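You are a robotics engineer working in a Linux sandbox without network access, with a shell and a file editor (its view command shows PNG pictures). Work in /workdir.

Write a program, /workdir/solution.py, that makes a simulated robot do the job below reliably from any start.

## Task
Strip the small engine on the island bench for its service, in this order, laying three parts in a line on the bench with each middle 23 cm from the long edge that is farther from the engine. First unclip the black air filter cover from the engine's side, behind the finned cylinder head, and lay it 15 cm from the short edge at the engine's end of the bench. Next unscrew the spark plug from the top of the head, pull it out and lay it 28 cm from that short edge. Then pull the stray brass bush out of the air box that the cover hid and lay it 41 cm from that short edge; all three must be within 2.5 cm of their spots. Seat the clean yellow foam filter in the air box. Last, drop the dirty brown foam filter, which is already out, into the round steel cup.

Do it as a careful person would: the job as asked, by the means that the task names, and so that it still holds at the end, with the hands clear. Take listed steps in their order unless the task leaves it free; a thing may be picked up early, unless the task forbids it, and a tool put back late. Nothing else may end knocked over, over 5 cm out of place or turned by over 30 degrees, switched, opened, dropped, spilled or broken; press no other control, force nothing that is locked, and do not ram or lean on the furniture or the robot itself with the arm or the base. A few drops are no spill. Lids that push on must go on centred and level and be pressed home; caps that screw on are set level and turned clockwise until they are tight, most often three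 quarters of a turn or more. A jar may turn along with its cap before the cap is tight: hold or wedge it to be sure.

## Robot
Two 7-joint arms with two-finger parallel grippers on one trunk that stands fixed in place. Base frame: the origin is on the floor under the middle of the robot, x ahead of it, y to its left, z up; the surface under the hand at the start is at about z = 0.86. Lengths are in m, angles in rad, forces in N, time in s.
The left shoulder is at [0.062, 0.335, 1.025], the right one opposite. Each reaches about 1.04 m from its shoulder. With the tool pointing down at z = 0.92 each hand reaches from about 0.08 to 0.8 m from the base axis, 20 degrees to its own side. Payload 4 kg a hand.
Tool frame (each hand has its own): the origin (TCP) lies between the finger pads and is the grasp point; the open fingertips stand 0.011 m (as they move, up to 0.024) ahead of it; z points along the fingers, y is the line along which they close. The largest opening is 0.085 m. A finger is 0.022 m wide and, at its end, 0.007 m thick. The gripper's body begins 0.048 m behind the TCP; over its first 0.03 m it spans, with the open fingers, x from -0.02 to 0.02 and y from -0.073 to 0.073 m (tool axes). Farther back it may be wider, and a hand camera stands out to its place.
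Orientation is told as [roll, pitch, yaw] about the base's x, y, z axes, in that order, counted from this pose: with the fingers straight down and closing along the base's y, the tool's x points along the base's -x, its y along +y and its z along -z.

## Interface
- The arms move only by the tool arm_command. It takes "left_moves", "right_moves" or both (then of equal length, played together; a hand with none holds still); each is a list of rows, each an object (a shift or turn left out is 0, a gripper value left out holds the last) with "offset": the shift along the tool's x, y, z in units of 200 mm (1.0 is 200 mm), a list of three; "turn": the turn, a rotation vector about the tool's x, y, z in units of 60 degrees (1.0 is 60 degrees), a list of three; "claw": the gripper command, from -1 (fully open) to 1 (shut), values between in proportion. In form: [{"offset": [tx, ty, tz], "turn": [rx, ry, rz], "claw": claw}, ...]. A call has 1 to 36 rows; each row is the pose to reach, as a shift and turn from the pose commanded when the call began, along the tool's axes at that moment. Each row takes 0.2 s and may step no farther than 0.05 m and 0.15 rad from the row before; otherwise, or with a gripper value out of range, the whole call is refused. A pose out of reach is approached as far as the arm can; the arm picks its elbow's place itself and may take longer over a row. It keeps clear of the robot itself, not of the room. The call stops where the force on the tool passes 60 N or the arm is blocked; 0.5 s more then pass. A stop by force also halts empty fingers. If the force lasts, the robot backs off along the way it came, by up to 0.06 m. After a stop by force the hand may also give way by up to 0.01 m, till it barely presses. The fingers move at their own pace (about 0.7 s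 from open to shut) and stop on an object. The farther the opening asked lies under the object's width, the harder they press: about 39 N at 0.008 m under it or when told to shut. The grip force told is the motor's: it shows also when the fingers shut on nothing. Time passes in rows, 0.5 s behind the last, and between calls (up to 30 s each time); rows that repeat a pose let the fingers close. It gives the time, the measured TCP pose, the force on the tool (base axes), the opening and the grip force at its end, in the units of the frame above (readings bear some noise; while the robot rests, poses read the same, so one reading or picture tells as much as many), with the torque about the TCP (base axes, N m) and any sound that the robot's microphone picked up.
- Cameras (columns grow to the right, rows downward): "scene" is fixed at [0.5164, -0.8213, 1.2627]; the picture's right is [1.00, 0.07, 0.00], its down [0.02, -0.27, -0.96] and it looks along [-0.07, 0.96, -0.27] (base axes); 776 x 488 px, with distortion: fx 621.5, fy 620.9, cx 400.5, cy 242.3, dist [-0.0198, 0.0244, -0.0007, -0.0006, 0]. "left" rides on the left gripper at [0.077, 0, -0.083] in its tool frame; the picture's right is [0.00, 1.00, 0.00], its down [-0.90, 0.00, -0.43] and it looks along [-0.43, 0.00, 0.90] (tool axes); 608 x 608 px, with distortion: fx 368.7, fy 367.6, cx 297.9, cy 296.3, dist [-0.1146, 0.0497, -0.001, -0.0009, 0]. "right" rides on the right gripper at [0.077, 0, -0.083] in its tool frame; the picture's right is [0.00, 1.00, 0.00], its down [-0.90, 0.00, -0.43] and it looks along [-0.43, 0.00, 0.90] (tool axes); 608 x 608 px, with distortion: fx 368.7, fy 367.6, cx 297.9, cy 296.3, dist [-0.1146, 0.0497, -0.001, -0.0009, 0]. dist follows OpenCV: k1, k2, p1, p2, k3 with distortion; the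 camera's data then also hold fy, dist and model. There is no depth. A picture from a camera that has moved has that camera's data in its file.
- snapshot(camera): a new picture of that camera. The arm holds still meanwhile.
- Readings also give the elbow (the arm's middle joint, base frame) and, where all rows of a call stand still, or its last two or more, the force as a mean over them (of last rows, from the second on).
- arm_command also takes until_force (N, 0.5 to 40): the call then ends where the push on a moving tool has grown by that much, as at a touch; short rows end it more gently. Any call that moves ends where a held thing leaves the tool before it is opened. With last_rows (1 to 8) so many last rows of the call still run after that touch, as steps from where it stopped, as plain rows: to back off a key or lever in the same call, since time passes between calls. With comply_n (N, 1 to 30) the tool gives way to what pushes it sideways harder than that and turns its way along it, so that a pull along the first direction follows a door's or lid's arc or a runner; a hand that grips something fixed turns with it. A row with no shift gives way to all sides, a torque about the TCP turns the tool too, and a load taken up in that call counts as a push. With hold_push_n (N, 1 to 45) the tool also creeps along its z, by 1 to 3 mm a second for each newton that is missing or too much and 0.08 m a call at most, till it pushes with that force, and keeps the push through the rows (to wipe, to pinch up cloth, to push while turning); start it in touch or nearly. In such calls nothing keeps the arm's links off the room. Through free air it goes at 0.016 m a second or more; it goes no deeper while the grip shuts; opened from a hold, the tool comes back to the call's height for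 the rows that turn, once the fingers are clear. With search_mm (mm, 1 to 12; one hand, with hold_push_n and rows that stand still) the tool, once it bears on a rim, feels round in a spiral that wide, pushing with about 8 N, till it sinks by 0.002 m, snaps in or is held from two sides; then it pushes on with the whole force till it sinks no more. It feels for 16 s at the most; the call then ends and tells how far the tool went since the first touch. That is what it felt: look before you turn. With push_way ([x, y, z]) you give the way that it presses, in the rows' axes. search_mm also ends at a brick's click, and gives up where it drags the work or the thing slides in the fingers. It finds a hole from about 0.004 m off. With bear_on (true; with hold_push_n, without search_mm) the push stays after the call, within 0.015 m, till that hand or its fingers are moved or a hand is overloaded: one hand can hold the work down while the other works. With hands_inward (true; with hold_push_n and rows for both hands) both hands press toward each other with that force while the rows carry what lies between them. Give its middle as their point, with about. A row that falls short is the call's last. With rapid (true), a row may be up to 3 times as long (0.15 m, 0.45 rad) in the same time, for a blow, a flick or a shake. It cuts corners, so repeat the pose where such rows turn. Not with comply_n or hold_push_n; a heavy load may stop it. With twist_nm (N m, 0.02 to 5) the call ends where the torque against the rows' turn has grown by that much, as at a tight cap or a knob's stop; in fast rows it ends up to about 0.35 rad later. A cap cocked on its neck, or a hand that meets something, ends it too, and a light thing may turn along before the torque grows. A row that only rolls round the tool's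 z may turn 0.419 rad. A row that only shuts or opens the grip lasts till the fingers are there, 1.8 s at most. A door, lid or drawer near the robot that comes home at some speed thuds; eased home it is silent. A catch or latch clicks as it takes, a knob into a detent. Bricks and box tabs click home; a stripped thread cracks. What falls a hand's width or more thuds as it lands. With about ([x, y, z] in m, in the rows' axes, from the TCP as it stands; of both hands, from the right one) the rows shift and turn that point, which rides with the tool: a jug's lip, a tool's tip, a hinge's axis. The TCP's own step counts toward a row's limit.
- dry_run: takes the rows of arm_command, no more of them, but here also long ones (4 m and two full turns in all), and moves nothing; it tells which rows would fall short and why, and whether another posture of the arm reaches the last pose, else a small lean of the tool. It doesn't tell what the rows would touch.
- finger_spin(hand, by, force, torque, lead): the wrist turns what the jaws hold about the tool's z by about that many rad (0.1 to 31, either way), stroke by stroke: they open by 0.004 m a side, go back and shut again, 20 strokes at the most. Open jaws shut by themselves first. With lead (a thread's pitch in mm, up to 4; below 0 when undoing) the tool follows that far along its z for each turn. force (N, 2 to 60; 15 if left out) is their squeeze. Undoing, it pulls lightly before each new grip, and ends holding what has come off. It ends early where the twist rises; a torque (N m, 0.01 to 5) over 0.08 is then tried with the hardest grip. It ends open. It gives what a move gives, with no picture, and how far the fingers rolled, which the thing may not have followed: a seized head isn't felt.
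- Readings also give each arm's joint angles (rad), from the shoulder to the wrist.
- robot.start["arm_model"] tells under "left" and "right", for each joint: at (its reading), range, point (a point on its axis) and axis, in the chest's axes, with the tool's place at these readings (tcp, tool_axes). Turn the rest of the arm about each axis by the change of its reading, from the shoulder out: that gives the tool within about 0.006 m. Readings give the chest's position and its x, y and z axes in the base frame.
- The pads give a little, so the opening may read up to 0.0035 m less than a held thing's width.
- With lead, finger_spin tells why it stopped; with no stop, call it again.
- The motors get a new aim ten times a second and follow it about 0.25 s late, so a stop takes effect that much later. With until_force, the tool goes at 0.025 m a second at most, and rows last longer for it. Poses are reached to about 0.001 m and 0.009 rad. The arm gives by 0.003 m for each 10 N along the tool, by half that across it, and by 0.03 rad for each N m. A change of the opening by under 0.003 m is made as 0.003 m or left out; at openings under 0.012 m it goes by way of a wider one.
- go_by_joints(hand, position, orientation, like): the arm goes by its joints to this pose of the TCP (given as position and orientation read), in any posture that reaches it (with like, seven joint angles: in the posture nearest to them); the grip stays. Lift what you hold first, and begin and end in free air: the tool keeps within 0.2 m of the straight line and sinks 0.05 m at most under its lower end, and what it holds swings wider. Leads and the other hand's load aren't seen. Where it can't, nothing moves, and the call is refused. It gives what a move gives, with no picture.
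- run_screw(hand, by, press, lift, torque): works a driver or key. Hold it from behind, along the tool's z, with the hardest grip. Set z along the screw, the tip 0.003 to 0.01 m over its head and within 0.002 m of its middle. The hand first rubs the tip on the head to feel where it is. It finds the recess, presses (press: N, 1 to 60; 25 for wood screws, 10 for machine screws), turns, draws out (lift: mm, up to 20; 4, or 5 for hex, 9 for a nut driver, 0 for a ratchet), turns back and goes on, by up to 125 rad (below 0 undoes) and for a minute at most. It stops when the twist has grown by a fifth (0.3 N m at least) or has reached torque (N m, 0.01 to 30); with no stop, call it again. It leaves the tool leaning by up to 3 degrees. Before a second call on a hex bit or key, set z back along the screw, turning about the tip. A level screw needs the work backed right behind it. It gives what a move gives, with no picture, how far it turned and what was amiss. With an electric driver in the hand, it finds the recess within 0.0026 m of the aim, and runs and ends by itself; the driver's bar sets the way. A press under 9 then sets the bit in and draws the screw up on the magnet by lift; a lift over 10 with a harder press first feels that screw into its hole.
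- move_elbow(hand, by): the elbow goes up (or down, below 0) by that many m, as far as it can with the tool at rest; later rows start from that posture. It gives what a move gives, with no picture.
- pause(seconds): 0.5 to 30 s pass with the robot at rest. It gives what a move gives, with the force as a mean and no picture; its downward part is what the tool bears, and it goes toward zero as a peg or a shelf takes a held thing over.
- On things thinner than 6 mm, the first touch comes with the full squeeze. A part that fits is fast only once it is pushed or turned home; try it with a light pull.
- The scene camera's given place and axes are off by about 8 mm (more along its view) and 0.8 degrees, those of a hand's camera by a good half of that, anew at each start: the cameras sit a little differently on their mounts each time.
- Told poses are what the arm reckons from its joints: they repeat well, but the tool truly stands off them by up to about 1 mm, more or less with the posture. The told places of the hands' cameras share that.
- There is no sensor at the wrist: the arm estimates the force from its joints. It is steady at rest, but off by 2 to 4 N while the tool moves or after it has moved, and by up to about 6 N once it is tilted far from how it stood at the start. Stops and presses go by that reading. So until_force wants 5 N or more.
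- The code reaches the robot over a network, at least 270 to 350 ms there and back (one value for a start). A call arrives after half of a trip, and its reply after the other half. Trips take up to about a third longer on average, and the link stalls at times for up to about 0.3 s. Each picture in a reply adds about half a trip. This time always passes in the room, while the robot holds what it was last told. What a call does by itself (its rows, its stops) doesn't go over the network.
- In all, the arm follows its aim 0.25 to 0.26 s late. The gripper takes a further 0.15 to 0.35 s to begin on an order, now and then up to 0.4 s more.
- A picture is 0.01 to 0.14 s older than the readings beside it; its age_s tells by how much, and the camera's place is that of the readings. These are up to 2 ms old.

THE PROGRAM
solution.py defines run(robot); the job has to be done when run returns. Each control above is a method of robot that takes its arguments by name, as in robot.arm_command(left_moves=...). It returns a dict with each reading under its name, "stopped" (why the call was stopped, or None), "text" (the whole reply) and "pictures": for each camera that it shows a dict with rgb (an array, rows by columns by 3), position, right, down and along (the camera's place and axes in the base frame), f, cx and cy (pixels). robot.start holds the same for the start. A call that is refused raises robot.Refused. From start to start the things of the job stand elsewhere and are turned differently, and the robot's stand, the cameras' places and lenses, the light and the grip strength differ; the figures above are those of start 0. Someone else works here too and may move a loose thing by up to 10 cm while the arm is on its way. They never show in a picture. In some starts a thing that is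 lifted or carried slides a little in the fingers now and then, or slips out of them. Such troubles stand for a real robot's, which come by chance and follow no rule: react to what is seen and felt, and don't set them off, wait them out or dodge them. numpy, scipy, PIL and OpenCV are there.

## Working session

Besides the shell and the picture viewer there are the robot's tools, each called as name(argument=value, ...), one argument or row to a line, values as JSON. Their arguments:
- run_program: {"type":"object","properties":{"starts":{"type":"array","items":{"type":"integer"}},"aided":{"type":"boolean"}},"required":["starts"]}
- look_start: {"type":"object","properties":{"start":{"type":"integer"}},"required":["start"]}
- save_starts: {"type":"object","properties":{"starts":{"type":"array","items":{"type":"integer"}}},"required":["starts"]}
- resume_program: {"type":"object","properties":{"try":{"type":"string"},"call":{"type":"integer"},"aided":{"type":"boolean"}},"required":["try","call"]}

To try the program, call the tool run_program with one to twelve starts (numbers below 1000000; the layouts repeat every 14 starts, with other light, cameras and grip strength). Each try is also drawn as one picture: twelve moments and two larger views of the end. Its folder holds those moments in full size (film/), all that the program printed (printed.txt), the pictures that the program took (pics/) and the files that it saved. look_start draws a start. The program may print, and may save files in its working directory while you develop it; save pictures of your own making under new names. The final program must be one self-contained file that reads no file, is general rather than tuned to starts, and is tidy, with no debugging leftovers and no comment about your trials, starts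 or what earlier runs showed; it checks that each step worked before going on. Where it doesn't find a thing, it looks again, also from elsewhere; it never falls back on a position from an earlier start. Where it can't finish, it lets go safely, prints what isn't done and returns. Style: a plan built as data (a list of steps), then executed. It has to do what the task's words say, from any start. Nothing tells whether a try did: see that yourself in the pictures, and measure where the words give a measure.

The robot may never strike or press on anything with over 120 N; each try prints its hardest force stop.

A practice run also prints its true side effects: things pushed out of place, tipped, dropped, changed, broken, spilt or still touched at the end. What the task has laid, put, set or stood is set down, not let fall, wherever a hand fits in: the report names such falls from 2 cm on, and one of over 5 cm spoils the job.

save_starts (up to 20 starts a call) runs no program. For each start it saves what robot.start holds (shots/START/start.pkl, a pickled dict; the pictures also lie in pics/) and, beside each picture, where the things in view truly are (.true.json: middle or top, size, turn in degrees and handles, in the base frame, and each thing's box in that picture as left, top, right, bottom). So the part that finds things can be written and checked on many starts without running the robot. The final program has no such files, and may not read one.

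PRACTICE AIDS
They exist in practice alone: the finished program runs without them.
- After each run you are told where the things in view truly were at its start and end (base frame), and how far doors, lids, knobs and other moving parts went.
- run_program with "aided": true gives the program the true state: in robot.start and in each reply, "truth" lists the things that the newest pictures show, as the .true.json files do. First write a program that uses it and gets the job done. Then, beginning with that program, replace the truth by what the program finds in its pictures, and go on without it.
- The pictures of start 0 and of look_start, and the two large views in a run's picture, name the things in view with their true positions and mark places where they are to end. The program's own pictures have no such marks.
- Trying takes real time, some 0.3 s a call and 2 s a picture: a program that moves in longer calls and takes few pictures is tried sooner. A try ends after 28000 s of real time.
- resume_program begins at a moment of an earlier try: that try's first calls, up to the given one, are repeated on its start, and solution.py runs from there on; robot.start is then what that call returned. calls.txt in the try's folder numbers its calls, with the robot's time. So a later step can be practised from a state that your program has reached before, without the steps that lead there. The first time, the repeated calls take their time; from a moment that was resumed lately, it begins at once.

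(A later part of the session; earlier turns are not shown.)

View /workdir/z.png

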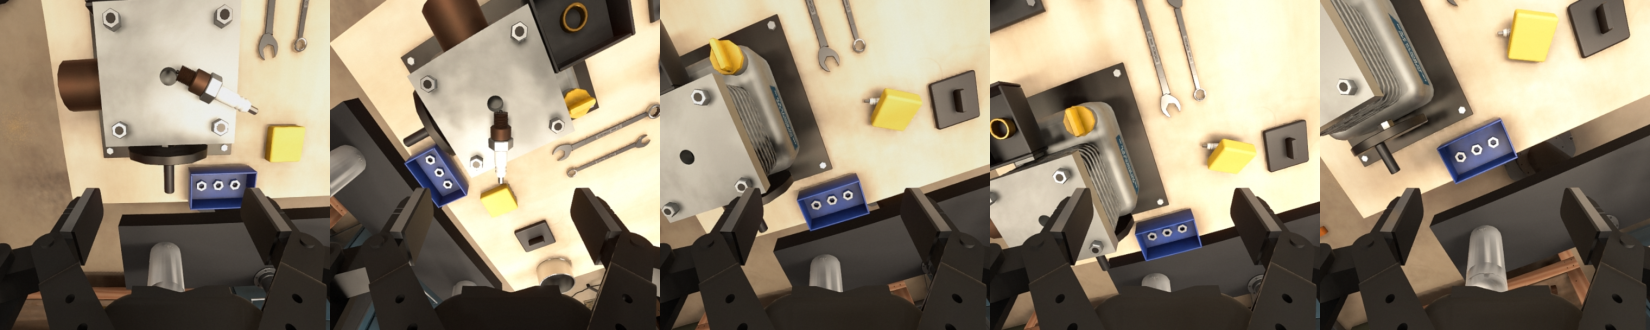

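```bash
cd /workdir && ls dev && cat dev/build.sh && wc -l dev/vision.py dev/control.py && cat dev/vision.py
```

```text
build.sh
cal.pkl
cal.py
control.py
control_v1.py
control_v2.py
conv.py
d2.py
drops.py
ds.py
e1.py
e2.py
e3.py
e4.py
f.sh
geo.py
hook.py
lg.sh
lib.py
mont.py
q.py
s.sh
score.py
show.py
slide.py
t1.py
t2.py
t3.py
t4.py
t5.py
t6.py
t7.py
t8.py
v1.py
vision.py
vision_v1.py
vision_v2.py
#!/bin/bash
cd /workdir
if [ "$1" = final ]; then cat dev/vision.py dev/control.py > solution.py; else cat dev/vision.py dev/control.py dev/hook.py $2 > solution.py; fi
python3 -m py_compile solution.py && rm -rf __pycache__
  417 dev/vision.py
  665 dev/control.py
 1082 total
"""Strips a small engine for its service: cover, plug and bush off, clean filter in, dirty filter into the cup."""
import math
from contextlib import suppress
from dataclasses import dataclass
from functools import partial
from typing import Callable

import cv2
import numpy as np
from scipy.optimize import least_squares
from scipy.spatial.transform import Rotation

PI = math.pi
UP = np.array([0.0, 0.0, 1.0])

# Heights above the floor and sizes of the parts, in m. A flat pose is (x, y, yaw).
BENCH_Z = 0.86
CUP_RIM_Z = BENCH_Z + 0.05
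BOX_FLOOR_Z = BENCH_Z + 0.129
BOX_RIM_Z = BENCH_Z + 0.165
HEAD_Z = BENCH_Z + 0.186
BOLT_OFFSET = 0.044
BOX_ON_ENGINE = (0.11, 0.035)
ENGINE_BULK = ((-0.12, -0.10), (0.16, 0.16))
WORK_AREA = ((0.0, 0.0), (0.72, 0.78))


def turn_z(angle):
    c, s = math.cos(angle), math.sin(angle)
    return np.array([[c, -s, 0.0], [s, c, 0.0], [0.0, 0.0, 1.0]])


def placed(pose, points):
    """Points given in the frame of a flat pose, in the base frame."""
    return np.asarray(points, float) @ turn_z(pose[2]).T + [pose[0], pose[1], 0.0]


def local(pose, points):
    """Points given in the base frame, in the frame of a flat pose."""
    return (np.asarray(points, float) - [pose[0], pose[1], 0.0]) @ turn_z(pose[2])


def at(place, z):
    return np.array([place[0], place[1], z])


def apart(a, b):
    return math.hypot(a[0] - b[0], a[1] - b[1])


def nearest_turn(angle, wanted, period):
    """The angle, give or take whole periods, that lies nearest to the wanted one."""
    return angle + period * round((wanted - angle) / period)


# ---------------------------------------------------------------- pictures

class Camera:
    """A hand camera; its mount is the shift and turn by which it sits off its told place."""

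    def __init__(self):
        self.mount = np.zeros(6)


class View:
    """A picture of a hand camera, with the hand and its load masked out."""

    def __init__(self, picture, camera, loaded=False):
        self.picture, self.camera = picture, camera
        self.rgb = np.asarray(picture["rgb"], np.float32)
        self.told = np.array([picture[key] for key in ("right", "down", "along")], float)
        self.free = np.ones(self.rgb.shape[:2], np.uint8)
        hand = [(0, 235), (135, 235), (135, 310), (400, 310), (400, 700), (0, 700)] if loaded else \
               [(0, 500), (105, 500), (105, 345), (195, 345), (400, 520), (400, 700), (0, 700)]
        for side in (-1, 1):
            cv2.fillPoly(self.free, [np.int32([(picture["cx"] + side * u, v) for u, v in hand])], 0)

    def frame(self, mount=None):
        mount = self.camera.mount if mount is None else mount
        return self.picture["position"] + mount[:3] @ self.told, Rotation.from_rotvec(mount[3:]).as_matrix() @ self.told

    def project(self, points, mount=None):
        eye, axes = self.frame(mount)
        q = (np.asarray(points) - eye) @ axes.T
        depth = np.maximum(q[..., 2], 1e-3)
        x, y = np.clip(q[..., 0] / depth, -3, 3), np.clip(q[..., 1] / depth, -3, 3)
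        k1, k2, p1, p2, k3 = self.picture["dist"]
        r = x * x + y * y
        gain = 1 + r * (k1 + r * (k2 + r * k3))
        u = x * gain + 2 * p1 * x * y + p2 * (r + 2 * x * x)
        v = y * gain + 2 * p2 * x * y + p1 * (r + 2 * y * y)
        return np.stack([self.picture["cx"] + self.picture["f"] * u, self.picture["cy"] + self.picture["fy"] * v], -1)

    def sample(self, pixels):
        """The colours at a grid of pixels, and which of them show the room."""
        u, v = np.float32(pixels[..., 0]), np.float32(pixels[..., 1])
        colour = cv2.remap(self.rgb, u, v, cv2.INTER_LINEAR, borderMode=cv2.BORDER_REPLICATE)
        return colour, cv2.remap(self.free, u, v, cv2.INTER_NEAREST) > 0

    def middle(self, z):
        """Where the middle of the picture's free part meets the height z."""
        eye, axes = self.frame()
        ray = axes[2] - 0.15 * axes[1]
        return eye + ray * (z - eye[2]) / ray[2]


class TopView:
    """A view redrawn from straight above on the plane at height z."""

    def __init__(self, view, centre, half, z, cell):
        n = int(half / cell)
        self.view, self.z, self.cell = view, z, cell
        x, y = np.meshgrid(*(c + np.arange(-n, n + 1) * cell for c in centre[:2]), indexing="ij")
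        self.points = np.stack([x, y, np.full(x.shape, z)], -1)
        self.colour, self.seen = view.sample(view.project(self.points))
        self.open = self.seen.copy()
        self.wood = self.light = self.yellowness = self.redness = None

    def compare_with(self, wood):
        """Tells the colours against that of the bench's wood, which takes out exposure and colour cast."""
        self.wood = wood
        red, self.light, blue = np.moveaxis(cv2.GaussianBlur(self.colour, (0, 0), 0.6) / wood, 2, 0)
        self.yellowness = (self.light - blue) / (self.light + 0.25)
        self.redness = (red - self.light) / (red + 0.25)
        return self

    def read(self, layer, points):
        """A layer's values where these points appear."""
        cells = np.round((self.cast(points) - self.points[0, 0, :2]) / self.cell).astype(int).clip(0, len(layer) - 1)
        return layer[cells[:, 0], cells[:, 1]]

    def cast(self, points):
        """Where points off the plane appear on it."""
        eye = self.view.frame()[0]
        return (eye + (points - eye) * (eye[2] - self.z) / np.maximum(eye[2] - points[:, 2:], 0.02))[:, :2]

    def behind(self, points):
        """The cells that a convex body with these corners hides."""
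        cells = np.int32((self.cast(points) - self.points[0, 0, :2]) / self.cell)[:, ::-1]
        return cv2.fillConvexPoly(np.zeros(self.seen.shape, np.uint8), cv2.convexHull(cells.copy()), 1) > 0

    def blobs(self, mask, least_width=0.0):
        """The outlines of a mask's wholly seen patches, less what is narrower than least_width."""
        size = int(least_width / self.cell) | 1
        mask = cv2.morphologyEx(np.uint8(mask & self.open), cv2.MORPH_OPEN,
                                cv2.getStructuringElement(cv2.MORPH_ELLIPSE, (size, size)))
        inner = cv2.erode(np.uint8(self.seen), np.ones((3, 3)))
        contours = [c[:, 0, ::-1].T for c in cv2.findContours(mask, cv2.RETR_EXTERNAL, cv2.CHAIN_APPROX_NONE)[0]]
        return [self.points[i, j, :2] for i, j in contours if len(i) >= 12 and inner[i, j].all()]


# ---------------------------------------------------------------- outlines
# An outline is rows of (x, y, z, outward normal, polarity); polarity is 1 if lighter inside, -1 if darker, 0 if unknown.

def polyline(corners, z, polarity, step):
    rows = []
    for a, b in zip(np.array(corners[:-1], float), np.array(corners[1:], float)):
        n = max(2, round(apart(a, b) / step))
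        way = (b - a) / apart(a, b)
        rows += [(*(a + (b - a) * (i + 0.5) / n), z, way[1], -way[0], 0, polarity) for i in range(n)]
    return np.array(rows)


def rectangle(x, y, z, polarity, step=0.004):
    return polyline([(-x, -y), (x, -y), (x, y), (-x, y), (-x, -y)], z, polarity, step)


def circle(radius, z, polarity, n, x=0.0, y=0.0):
    return np.array([(x + radius * math.cos(a), y + radius * math.sin(a), z, math.cos(a), math.sin(a), 0, polarity)
                     for a in np.arange(n) * 2 * PI / n])


def raised(outline, z):
    return outline + [0, 0, z, 0, 0, 0, 0]


BENCH_CORNER = polyline([(0, 0.4), (0, 0), (0.45, 0)], BENCH_Z, 1, 0.008)
HEAD_TOP = rectangle(0.06, 0.06, HEAD_Z, 0)
HEAD_BOLTS = np.vstack([circle(0.00355, HEAD_Z + 0.01, -1, 16, x * BOLT_OFFSET, y * BOLT_OFFSET)
                        for x in (-1, 1) for y in (-1, 1)])
CUP_RIM = circle(0.047, CUP_RIM_Z, 0, 64)
COVER_RIB = rectangle(0.023, 0.006, 0.03, 0, 0.002)
LYING_PLUG = np.vstack([
    polyline([(0.020, 0.0095), (0.008, 0.0095), (0.008, -0.0095), (0.020, -0.0095), (0.020, -0.006), (0.033, -0.006),
              (0.033, 0.006), (0.020, 0.006), (0.020, 0.0095)], 0.011, -1, 0.002),
    polyline([(-0.004, 0.006), (-0.028, 0.006)], 0.011, 0, 0.003),
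    polyline([(-0.028, -0.006), (-0.004, -0.006)], 0.011, 0, 0.003)])


def search(view, outline, centre, span, yaws, cell):
    """The flat pose within span of centre at which an outline best meets the view's edges, and its score (up to 1)."""
    pad = int(np.hypot(outline[:, 0], outline[:, 1]).max() / cell) + 2
    top = TopView(view, centre, span + pad * cell, outline[0, 2], cell)
    gx, gy = np.gradient(cv2.GaussianBlur(np.log(top.colour.mean(2) + 25), (0, 0), 1.0))
    weight = cv2.erode(np.uint8(top.seen), np.ones((5, 5))) / (np.hypot(gx, gy) + 0.04)
    gx, gy = gx * weight, gy * weight
    n = len(gx) - 2 * pad
    best_pose, best_score = None, -np.inf
    for yaw in yaws:
        score = np.zeros((n, n), np.float32)
        cells = np.round(outline[:, :3] @ turn_z(yaw).T / cell).astype(int) + pad
        for (i, j, _), (nx, ny, _), polarity in zip(cells, outline[:, 3:6] @ turn_z(yaw).T, outline[:, 6]):
            a, b = gx[i:i + n, j:j + n], gy[i:i + n, j:j + n]
            across = a * nx + b * ny
            score += -polarity * across if polarity else np.abs(across) - np.abs(a * ny - b * nx)
        i, j = np.unravel_index(score.argmax(), score.shape)
        if score[i, j] / len(outline) > best_score:
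            best_pose, best_score = np.array([*top.points[i + pad, j + pad, :2], yaw]), score[i, j] / len(outline)
    return best_pose, best_score


def trace(view, outline, pose, reach):
    """The outline's points that have an edge within reach pixels, with that edge's pixel and normal."""
    points = placed(pose, outline[:, :3])
    outward = outline[:, 3:6] @ turn_z(pose[2]).T
    pixels = view.project(points)
    along = view.project(points + 1e-4 * np.cross(UP, outward)) - pixels
    normals = np.column_stack([along[:, 1], -along[:, 0]]) / (np.linalg.norm(along, axis=1)[:, None] + 1e-12)
    normals *= np.sign(((view.project(points + 1e-4 * outward) - pixels) * normals).sum(1))[:, None]
    steps = np.arange(-reach - 2, reach + 2.1, 0.5)
    colour, seen = view.sample(pixels[:, None] + steps[:, None] * normals[:, None])
    slope = np.gradient(cv2.GaussianBlur(colour, (7, 1), 1.2), axis=1)
    polarity = outline[:, 6:]
    edge = np.where(polarity == 0, np.linalg.norm(slope, axis=2) / math.sqrt(3), -polarity * slope.mean(2))
    peak = (edge[:, 1:-1] >= edge[:, :-2]) & (edge[:, 1:-1] > edge[:, 2:])
    k = (peak * edge[:, 1:-1] / (1 + 2 * (steps[1:-1] / reach) ** 2)).argmax(1) + 1
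    rows = np.arange(len(k))
    before, top, after = (edge[rows, k + d] for d in (-1, 0, 1))
    shift = steps[k] + 0.25 * (before - after) / np.minimum(before - 2 * top + after, -1e-6)
    found = seen.all(1) & peak[rows, k - 1] & (top > 1.5)
    return outline[found, :3], (pixels + shift[:, None] * normals)[found], normals[found]


# ---------------------------------------------------------------- the bench, the engine and the cameras

@dataclass(frozen=True)
class Ledge:
    """A level place on the engine on which a thing can lie."""
    middle: tuple
    half_width: float
    z: float


ON_HEAD = Ledge((0.0, 0.0), 0.06, HEAD_Z)
ON_BOX = Ledge(BOX_ON_ENGINE, 0.04, BOX_RIM_Z - 0.008)  # what lies on the rim sags into the box
IN_BOX = Ledge(BOX_ON_ENGINE, 0.03, BOX_FLOOR_Z)


class Site:
    """The bench's frame has its origin at the corner the task measures from; the engine's is on the plug's axis."""

    def __init__(self):
        self.bench = self.engine = None

    @property
    def box(self):
        return np.array([*placed(self.engine, [*BOX_ON_ENGINE, 0.0])[:2], self.engine[2]])

    def measure(self, head_views, corner_views):
        """Fits both frames and the cameras' mounts to (view, rough pose) pairs; gives the misfit in pixels."""
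        sightings = [(view, pose, 0) for view, pose in head_views] + [(view, pose, 1) for view, pose in corner_views]
        cameras = list({id(view.camera): view.camera for view, _, _ in sightings}.values())
        owner = [[camera is view.camera for camera in cameras].index(True) for view, _, _ in sightings]
        leeway = np.tile([0.0025] * 3 + [0.0045] * 3, len(cameras))

        def misses(x, edges):
            frames, mounts = x[:6].reshape(2, 3), x[6:].reshape(-1, 6)
            return np.concatenate([((view.project(placed(frames[kind], points), mounts[i]) - pixels) * normals).sum(1)
                                   for (view, _, kind), i, (points, pixels, normals) in zip(sightings, owner, edges)])

        def cost(x, edges, reach):
            """Stray edges count for little, and all edges for less than their number, as they share their errors."""
            miss = misses(x, edges) / (reach / 4)
            return np.concatenate([x[6:] / leeway, 0.2 * reach * np.sign(miss) * np.sqrt(np.log1p(miss ** 2))])

        x = np.concatenate([head_views[0][1], corner_views[0][1]] + [camera.mount for camera in cameras])
        edges = [trace(view, (HEAD_TOP, BENCH_CORNER)[kind], pose, 8) for view, pose, kind in sightings]
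        outlines = np.vstack([HEAD_TOP, HEAD_BOLTS]), BENCH_CORNER
        for reach, next_reach in ((12, 4), (4, 3), (3, 3), (3, 3)):
            x = least_squares(cost, x, args=(edges, reach), x_scale=0.001).x
            self.engine, self.bench = x[:3], x[3:6]
            for camera, mount in zip(cameras, x[6:].reshape(-1, 6)):
                camera.mount = mount
            edges = [trace(view, outlines[kind], x[3 * kind:3 * kind + 3], next_reach) for view, _, kind in sightings]
        return np.median(np.abs(misses(x, edges)))

    def on_bench(self, view):
        """The top view of the bench's open surface."""
        top = TopView(view, view.middle(BENCH_Z), min(0.45, view.frame()[0][2] - BENCH_Z + 0.05), BENCH_Z, 0.0015)
        top.open &= top.behind(placed(self.bench, box_corners(*WORK_AREA, (BENCH_Z, BENCH_Z + 0.03))))
        top.open &= ~top.behind(placed(self.engine, box_corners(*ENGINE_BULK, (BENCH_Z, HEAD_Z - 0.06))))
        return top.compare_with(wood_colour(top.colour[top.open] if top.open.any() else top.colour[top.seen]))

    def find(self, finder, view, ledges=()):
        """A thing's flat pose (or None) on one of the ledges or on the bench, and the top view of that level."""
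        bench = self.on_bench(view)
        for ledge in ledges:
            middle = placed(self.engine, [*ledge.middle, 0.0])
            top = TopView(view, middle, ledge.half_width + 0.04, ledge.z, 0.0008).compare_with(bench.wood)
            pose = finder(top)
            if pose is not None and np.abs(pose - middle)[:2].max() < ledge.half_width:
                return pose, top
        return finder(bench), bench


def wood_colour(colours):
    """Its brightness is that of the lit wood, its hue that of the wood that is not overexposed."""
    light = np.percentile(colours[:, 1], 75) + 1
    wood = colours[colours[:, 1] + 1 > 0.65 * light] + 1
    wood = wood[wood[:, 0] <= max(248, np.percentile(wood[:, 0], 10))]
    return light * np.median(wood / wood[:, 1:2], axis=0)


def box_corners(low, high, heights):
    return np.array([(x, y, z) for x in (low[0], high[0]) for y in (low[1], high[1]) for z in heights])


# ---------------------------------------------------------------- the loose things
# Each finder takes a top view and gives the thing's flat pose, or None.

def block(x, y, height, rounding):
    """The corners of an upright block with rounded sides."""
    return np.array([(math.copysign(x - rounding, math.cos(a)) + rounding * math.cos(a),
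                      math.copysign(y - rounding, math.sin(a)) + rounding * math.sin(a), z)
                     for a in (np.arange(16) + 0.5) * PI / 8 for z in (0.0, height)])


FOAM_BODY = block(0.031, 0.030, 0.024, 0.004)
COVER_BODY = block(0.0395, 0.0395, 0.013, 0.005)
BUSH_BODY = block(0.013, 0.013, 0.012, 0.013)
AROUND = circle(1, 0, 0, 24)[:, :2]


def fit_body(top, blobs, body, tolerance):
    """The flat pose at which a convex body's silhouette best matches one of the blobs."""
    def extent(pose):
        return (top.cast(placed(pose, body) + top.z * UP) @ AROUND.T).max(0)

    best_pose, best_error = None, tolerance
    for blob in blobs:
        (x, y), sides, angle = cv2.minAreaRect(np.float32(blob))
        if not 1.2 * body[:, 0].max() < max(sides) < 3.6 * body[:, 0].max():
            continue
        reach = (blob @ AROUND.T).max(0) + top.cell / 2
        fit = least_squares(lambda pose: extent(pose) - reach, [x, y, math.radians(angle)],
                            loss="soft_l1", f_scale=0.001, x_scale=[0.001, 0.001, 0.03], max_nfev=30)
        error = np.abs(fit.fun).mean()
        if error < best_error:
            best_pose, best_error = fit.x, error
    return best_pose


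def brown(top):
    return (top.light < 0.4 + 2.5 * top.yellowness) & (top.yellowness > 0.01) & (top.yellowness < 0.15)


def yellow(top):
    return (top.light > 0.35) & (top.yellowness > np.where(top.light > 0.85, 0.07, 0.15))


def find_clean_foam(top):
    return fit_body(top, top.blobs(yellow(top), 0.008), FOAM_BODY, 0.004)


def find_dirty_foam(top):
    return fit_body(top, top.blobs(brown(top), 0.012), FOAM_BODY, 0.004)


def foam_offset(view, foot, heading):
    """How far a gripped foam sits ahead of foot: its front edge is where the picture turns most sharply bluer."""
    offsets = np.arange(-0.023, 0.037, 0.001)
    strip = [[(0.033 + x, y, foot[2]) for x in offsets] for y in (-0.01, 0.0, 0.01)]
    colour, _ = view.sample(view.project(placed((foot[0], foot[1], heading), strip)))
    return offsets[np.gradient(np.log(colour[..., 2].mean(0) + 10)).argmax()]


def find_bush(top):
    brass = cv2.morphologyEx(np.uint8(top.yellowness > 0.13), cv2.MORPH_CLOSE, np.ones((3, 3))) > 0
    return fit_body(top, top.blobs(brass), BUSH_BODY, 0.003)


def find_cover(top):
    """Its yaw is along the rib."""
    pose = fit_body(top, top.blobs((top.light < 0.7) & (top.yellowness < -0.015), 0.012), COVER_BODY, 0.003)
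    if pose is None:
        return None
    rib, score = search(top.view, raised(COVER_RIB, top.z), pose, 0.004, [pose[2], pose[2] + PI / 2], 0.001)
    return np.array([*pose[:2], rib[2]]) if score > 0.16 else None


def find_plug(top):
    """Its yaw points from the terminal to the thread."""
    best_pose, best_score = None, 0.46
    for blob in top.blobs((top.light < 0.55) & (top.redness > 0.07), 0.004):
        centre, sides, _ = cv2.minAreaRect(np.float32(blob))
        if not (0.015 < max(sides) < 0.045 and min(sides) > 0.009):
            continue
        pose, score = search(top.view, raised(LYING_PLUG, top.z), centre, 0.034, np.arange(0, 2 * PI, 0.1), 0.001)
        porcelain = placed(pose, [(x, 0, top.z + 0.012) for x in (-0.008, -0.014, -0.02)])
        soot = placed(pose, [(0.014, y, top.z + 0.012) for y in (-0.006, 0.006)])
        if score > best_score and top.read(top.seen, porcelain).all() and \
                top.read(top.light, soot).max() < 0.55 < np.median(top.read(top.light, porcelain)):
            best_pose, best_score = pose, score
    return best_pose


def find_cup(top):
    pose, _ = search(top.view, CUP_RIM, top.view.middle(CUP_RIM_Z), 0.4 * len(top.seen) * top.cell, [0.0], 0.002)
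    pose, score = search(top.view, CUP_RIM, pose, 0.004, [0.0], 0.001)
    share_seen = top.read(top.seen, placed(pose, CUP_RIM[:, :3])).mean()
    stands_free = top.read(top.open, at(pose, BENCH_Z)[None])[0]
    return pose if stands_free and share_seen > 0.6 and score > 0.40 * share_seen else None


def shows_cup(view, cup):
    """Whether the cup's rim shows round the load, where it is expected."""
    return search(View(view.picture, view.camera), CUP_RIM, cup, 0.004, [0.0], 0.001)[1] > 0.12
```

```bash
cd /workdir && sed -n 1,330p dev/control.py
```

```text
# ---------------------------------------------------------------- the arms
# A hand's pose is (x, y, z, lean about x, lean about y, heading); the heading is the side that its camera is on.

OPEN = 0.085
FINGERS_DOWN = np.diag([1.0, -1.0, -1.0])
CAMERA_IN_TOOL = np.array([0.077, 0.0, -0.083])
WRIST_BEHIND, WRIST_REACH = 0.31, 0.70
ROWS_A_CALL = 20


class Setback(Exception):
    """Something went wrong that another attempt may mend."""


def axes_of(pose):
    return Rotation.from_rotvec([pose[3], pose[4], 0.0]).as_matrix() @ turn_z(pose[5]) @ FINGERS_DOWN


def lean_of(pose):
    return math.hypot(pose[3], pose[4])


def shifted(pose, by):
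    return pose + [*by, 0.0, 0.0, 0.0]


def lifted(pose, by):
    return shifted(pose, by * UP)


def swung(pose, angle):
    """A hand's pose turned about the vertical through the origin."""
    turn = turn_z(angle)
    return np.array([*turn @ pose[:3], *turn[:2, :2] @ pose[3:5], pose[5] + angle])


def fingertip_drop(pose, gap):
    """How far the lowest corner of the fingertips hangs under the TCP."""
    x, y, z = axes_of(pose)[2]
    return 0.011 * abs(x) + (gap / 2 + 0.007) * abs(y) - (0.024 - 0.013 * (gap / OPEN) ** 2.2) * z


class Arm:
    def __init__(self, robot, side, rest, last_place):
        self.robot, self.side, self.last_place = robot, side, last_place
        self.camera, self.reading = Camera(), robot.start
        self.mirror = 1 if side == "right" else -1
        self.shoulder = np.add(robot.start["chest position"], robot.start["arm_model"][side]["point"][1])
        self.rest = self.stance(rest)
        self.aim = self.measured()
        self.load = None  # the thing that it holds
        self.hold = None  # the hand's pose, from that thing's foot, that sets it down

    def told(self, name):
        return self.reading[f"{self.side}_{name}"]

    def bearing(self, place):
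        return math.atan2(place[1] - self.shoulder[1], place[0] - self.shoulder[0])

    def measured(self):
        axes = Rotation.from_euler("xyz", self.told("orientation")).as_matrix() @ turn_z(PI) @ FINGERS_DOWN
        hinge = np.cross(-UP, axes[:, 2])
        lean = hinge / max(np.linalg.norm(hinge), 1e-9) * math.acos(np.clip(-axes[2, 2], -1, 1))
        ahead = Rotation.from_rotvec(-lean).apply(axes[:, 0])
        roll = self.mirror * self.told("joint angles")[6]
        heading = nearest_turn(math.atan2(ahead[1], ahead[0]), self.bearing(self.told("position")) + roll, 2 * PI)
        return np.array([*self.told("position"), *lean[:2], heading])

    def stance(self, point, heading=None, lean=0.0):
        """The pose at a point that leans away from the shoulder by at least lean, and as far as the reach needs."""
        way, out, up = self.bearing(point), apart(point, self.shoulder), point[2] - self.shoulder[2]
        while lean < 0.9 and WRIST_REACH < math.hypot(out - WRIST_BEHIND * math.sin(lean),
                                                      up + WRIST_BEHIND * math.cos(lean)):
            lean += 0.02
        return np.array([*point, lean * math.sin(way), -lean * math.cos(way), way if heading is None else heading])

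    def viewpoint(self, point, distance, heading=None):
        """The pose from which the camera sees a point clear of the fingers."""
        sight = CAMERA_IN_TOOL + distance * np.array([-0.1, 0.0, 1.0])
        pose = self.stance(point + sight[2] * UP, heading, 0.15)
        return np.array([*point - axes_of(pose) @ sight, *pose[3:]])

    def command(self, rows, **options):
        try:
            self.reading = self.robot.arm_command(**{f"{self.side}_moves": rows}, **options)
        except self.robot.Refused as refusal:
            raise Setback(f"a move was refused: {refusal}") from refusal

    def move(self, *poses, step=0.04, touch=None, bound=False):
        """Goes through the poses in straight lines; gives False where a push of touch N ends that early.

        A bound hand bears on something, so that its readings are no guide to its aim."""
        path, last = [], self.aim
        for pose in poses:
            change = pose - last
            rows = max(np.linalg.norm(change[:3]) / step, (lean_of(change) + abs(change[5])) / 0.14)
            path += list(np.linspace(last, pose, math.ceil(rows - 1e-3) + 1)[1:])
            last = pose
        for first in range(0, len(path), ROWS_A_CALL):
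            part, axes = path[first:first + ROWS_A_CALL], axes_of(self.aim)
            self.command([{"offset": list((pose[:3] - self.aim[:3]) @ axes / 0.2),
                           "turn": list(Rotation.from_matrix(axes.T @ axes_of(pose)).as_rotvec() / (PI / 3))}
                          for pose in part], **({"until_force": touch} if touch else {}))
            stopped, off = self.reading["stopped"], self.measured() - part[-1]
            astray = not bound and (np.linalg.norm(off[:3]) > 0.008 or np.linalg.norm(off[3:]) > 0.05)
            self.aim = part[-1] + off * (1 if stopped or astray else 0 if bound else 0.5)
            self.check_load()
            if stopped and touch:
                return False
            if stopped or astray:
                raise Setback(f"the {self.side} arm did not arrive: {stopped or 'out of reach'}")
        return True

    def twisted(self):
        """Whether the shoulder or the wrist has turned over, which costs reach and brings the elbow down."""
        joints = self.told("joint angles")
        return abs(joints[2]) > 1.2 or joints[5] < 0.0

    def untwist(self):
        way = self.bearing(self.aim)
        plain = [self.mirror * way, 0.3, 0.0, 1.4, 0.0, 1.5, self.mirror * (self.aim[5] - way)]
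        with suppress(self.robot.Refused):
            self.reading = self.robot.go_by_joints(hand=self.side, position=self.told("position"),
                                                   orientation=self.told("orientation"), like=plain)
        self.aim = self.measured()
        self.check_load()

    def check_load(self):
        if self.load is not None:
            self.last_place[self.load] = self.aim
            if not self.grips():
                self.grip(self.load.squeeze)  # the squeeze may have eased only for a moment
            if not self.grips():
                lost, self.load = self.load, None
                raise Setback(f"the {lost.name} slipped out of the fingers")

    def lower(self, pose):
        """Goes down into a place that should be free."""
        if not self.move(pose, step=0.01, touch=8):
            raise Setback("something is in the hand's way")

    def touch_down(self, pose):
        """Feels down for a support that is expected at pose."""
        self.move(lifted(pose, 0.018))
        for _ in range(3):
            before = self.aim[2]
            self.move(lifted(pose, -0.015), step=0.005, touch=5)
            if self.aim[2] < pose[2] + 0.004 or before - self.aim[2] < 0.002:
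                break

    def rise(self, by, step=0.04):
        self.move(lifted(self.aim, by), step=step)

    def grip(self, gap):
        self.command([{"claw": 1 - 2 * gap / OPEN}])

    def grips(self):
        return self.told("grip_force") > 1.0 and self.told("finger_gap") > 0.005

    def seize(self, thing, hold):
        self.grip(thing.squeeze)
        if not self.grips():
            raise Setback(f"the fingers missed the {thing.name}")
        self.load, self.hold = thing, hold

    def release(self, *gaps):
        self.load = None
        for gap in gaps:
            self.grip(gap)

    def look(self):
        if self.load is None and self.told("finger_gap") < OPEN - 0.005:
            self.grip(OPEN)
        return View(self.robot.snapshot(camera=self.side)["pictures"][self.side], self.camera, self.load is not None)


# ---------------------------------------------------------------- finding, taking and laying things

@dataclass(frozen=True)
class Thing:
    name: str
    finder: Callable
    ledges: tuple = ()      # on which it may come to lie if it falls
    width: float = 0.0      # between the faces that are gripped
    opening: float = OPEN   # of the fingers on their way down
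    squeeze: float = 0.0    # the opening asked for while it is held
    tips: float = 0.0       # height of the fingertips over its foot
    waist: float = 0.0      # height of the gripped place over its foot
    symmetry: float = PI    # turn after which it can be gripped alike
    play: float = 0.0       # how far off its middle, lengthwise, it may be gripped


FOAM_GRIP = dict(width=0.06, opening=0.082, squeeze=0.046, symmetry=PI / 2)
COVER = Thing("air filter cover", find_cover, (ON_HEAD,), width=0.012, opening=0.04, tips=0.0155, waist=0.024)
PLUG = Thing("spark plug", find_plug, (ON_HEAD,), width=0.021, opening=0.038, tips=0.002, waist=0.01, play=0.02)
BUSH = Thing("brass bush", find_bush, (ON_HEAD,), width=0.026, opening=0.038, tips=0.003, waist=0.007, symmetry=PI / 6)
CLEAN_FOAM = Thing("clean filter", find_clean_foam, (ON_HEAD, ON_BOX), tips=0.013, waist=0.018, **FOAM_GRIP)
DIRTY_FOAM = Thing("dirty filter", find_dirty_foam, tips=0.007, waist=0.014, **FOAM_GRIP)
CUP = Thing("steel cup", find_cup)

CARRY_Z, OVER_ENGINE_Z, FREE_AIR_Z = BENCH_Z + 0.105, HEAD_Z + 0.085, HEAD_Z + 0.17
ENGINE_ZONE = ((-0.20, -0.17), (0.24, 0.24))
HAND_PLAN = np.array([(-0.04, -0.075, 0), (-0.04, 0.075, 0), (0.04, -0.075, 0), (0.04, 0.075, 0), (0.12, 0, 0)])
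SEARCH_GRID = [(u, v, 0) for u in (0.13, 0.32, 0.51) for v in (0.12, 0.28, 0.44, 0.62)]
UNMOVED = 0.015


def outside(points, area):
    """How far points lie outside a rectangle; below 0 within it."""
    beyond = np.maximum(np.subtract(area[0], points[..., :2]), points[..., :2] - area[1])
    return np.linalg.norm(beyond.clip(0), axis=-1) + beyond.max(-1).clip(None, 0)


def grasp_pose(arm, thing, foot, heading, lean=0.0):
    pose = arm.stance(foot + 0.07 * UP, heading, lean)
    height = thing.tips + max(fingertip_drop(pose, gap) for gap in (thing.opening, thing.squeeze or thing.width))
    along = axes_of(pose)[:, 2]
    return np.array([*foot + thing.waist * UP + along * (height - thing.waist) / along[2], *pose[3:]])


def delivery_pose(arm, foot):
    """The pose that stands the load at foot. The hand leans outward; if steeply, half sideways to spare the wrist."""
    hold = arm.hold
    if lean_of(hold) > 0.05:
        way = arm.bearing(foot) + (arm.mirror if lean_of(hold) > 0.4 else 0.0)
        hold = swung(hold, way - math.atan2(hold[3], -hold[4]))
    pose = max(hold, arm.stance(foot + 0.07 * UP, hold[5]), key=lean_of)
    return np.array([*foot + Rotation.from_rotvec([*pose[3:5] - hold[3:5], 0.0]).apply(hold[:3]), *pose[3:]])


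def take(arm, thing, foot, heading, lean=0.0, shift=0.0):
    """Grips the thing that stands at foot, from somewhere over it."""
    pose = grasp_pose(arm, thing, foot + turn_z(heading) @ [shift, 0.0, 0.0], heading, lean)
    arm.grip(thing.opening)
    arm.move(lifted(pose, 0.04))
    arm.lower(pose)
    arm.seize(thing, shifted(pose, -foot))


class Job:
    def __init__(self, robot):
        self.site = Site()
        self.overviews = []
        self.last_place = {}  # where each loose thing was last seen or held
        self.home = {}        # where on the bench each thing that has been handled can be put down
        self.left = Arm(robot, "left", np.array([0.35, 0.45, 1.22]), self.last_place)
        self.right = Arm(robot, "right", np.array([0.30, -0.46, 1.20]), self.last_place)

    def other(self, arm):
        return self.right if arm is self.left else self.left

    def made_safe(self, arm, pose):
        """The pose, raised over what stands there and leaning as far as the reach then needs."""
        engine = self.site.engine
        clearance = 0.0 if engine is None else max(0.0, outside(local(engine, pose[:3]), ENGINE_ZONE))
        pose = lifted(pose, max(pose[2], CARRY_Z, OVER_ENGINE_Z - 2.5 * clearance) - pose[2])
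        return max(pose, arm.stance(pose[:3], pose[5]), key=lean_of)

    def travel(self, arm, goal):
        """Goes up, across and down, once the other arm is out of the way."""
        if goal is not arm.rest:
            self.park(self.other(arm))
        if arm.twisted():
            arm.move(self.made_safe(arm, lifted(arm.aim, max(0.0, FREE_AIR_Z - arm.aim[2]))))
            arm.untwist()
        path = np.linspace(arm.aim, goal, math.ceil(apart(arm.aim, goal) / 0.03) + 2)
        arm.move(*(self.made_safe(arm, pose) for pose in path), goal)

    def park(self, arm):
        if np.linalg.norm(arm.aim[:3] - arm.rest[:3]) > 0.02:
            self.travel(arm, arm.rest)

    def look_at(self, arm, point, distance, heading=None):
        self.travel(arm, self.made_safe(arm, arm.viewpoint(point, distance, heading)))
        return arm.look()

    def find(self, thing, view):
        pose, top = self.site.find(thing.finder, view, thing.ledges)
        if pose is not None:
            self.last_place[thing] = pose
        return pose, top

    def locate(self, arm, thing):
        """Looks where the thing last was, then all over the bench; gives its flat pose (or None) and the top view."""
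        for view in self.overviews:
            if thing not in self.last_place:
                self.find(thing, view)
        hints = [self.last_place[thing]] if thing in self.last_place else []
        grid = [place for place in placed(self.site.bench, SEARCH_GRID)
                if apart(place, arm.shoulder) < 0.9 and apart(place, self.other(arm).rest) > 0.22]
        for place in hints + sorted(grid, key=partial(apart, (hints or [arm.aim])[0])):
            pose, top = self.find(thing, self.look_at(arm, at(place, BENCH_Z), 0.29))
            if pose is not None:
                break
        return pose, top

    def clearest_grip(self, arm, thing, pose, top, wanted):
        """The heading, and the shift along it, that best keep the hand off other things, the engine and its bolts."""
        clutter = top.seen & ((top.light < 0.4) | (np.abs(top.yellowness) > 0.07))
        sweep = np.linspace(thing.width / 2 + 0.006, thing.opening / 2 + 0.014, 4)

        def cost(grip):
            heading, shift = grip
            frame = (pose[0], pose[1], heading)
            fingers = placed(frame, [(shift + x, y, top.z) for x in (-0.012, 0, 0.012) for y in (*sweep, *-sweep)])
            if top.z == BENCH_Z:
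                intrusion = -outside(local(self.site.engine, placed(frame, HAND_PLAN)), ENGINE_BULK).min()
                crowding = 6 * top.read(clutter, fingers).mean() + 40 * max(0.0, intrusion)
            else:
                from_bolts = np.linalg.norm(np.abs(local(self.site.engine, fingers)[:, :2]) - BOLT_OFFSET, axis=1)
                crowding = 100 * (0.016 - from_bolts).clip(0).sum()
            return crowding + 20 * abs(shift) + 0.4 * abs(heading - wanted) + \
                9 * (abs(heading - arm.bearing(pose)) > 2.6)

        return min(((nearest_turn(pose[2] + turn, arm.bearing(pose), 2 * PI), shift)
                    for turn in np.arange(0, 2 * PI - 0.01, thing.symmetry)
                    for shift in np.unique(np.linspace(-thing.play, thing.play, 9))), key=cost)

    def fetch(self, arm, thing, heading=None):
        """Picks up a loose thing, after a last look from close over it; gives False if it is nowhere."""
        pose, top = self.locate(arm, thing)
        for _ in range(3):
            if pose is None:
                return False
            heading, _ = self.clearest_grip(arm, thing, pose, top, arm.bearing(pose) if heading is None else heading)
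            self.travel(arm, lifted(grasp_pose(arm, thing, at(pose, top.z), heading), 0.08))
            expected, level = pose, top.z
            pose, top = self.find(thing, arm.look())
```

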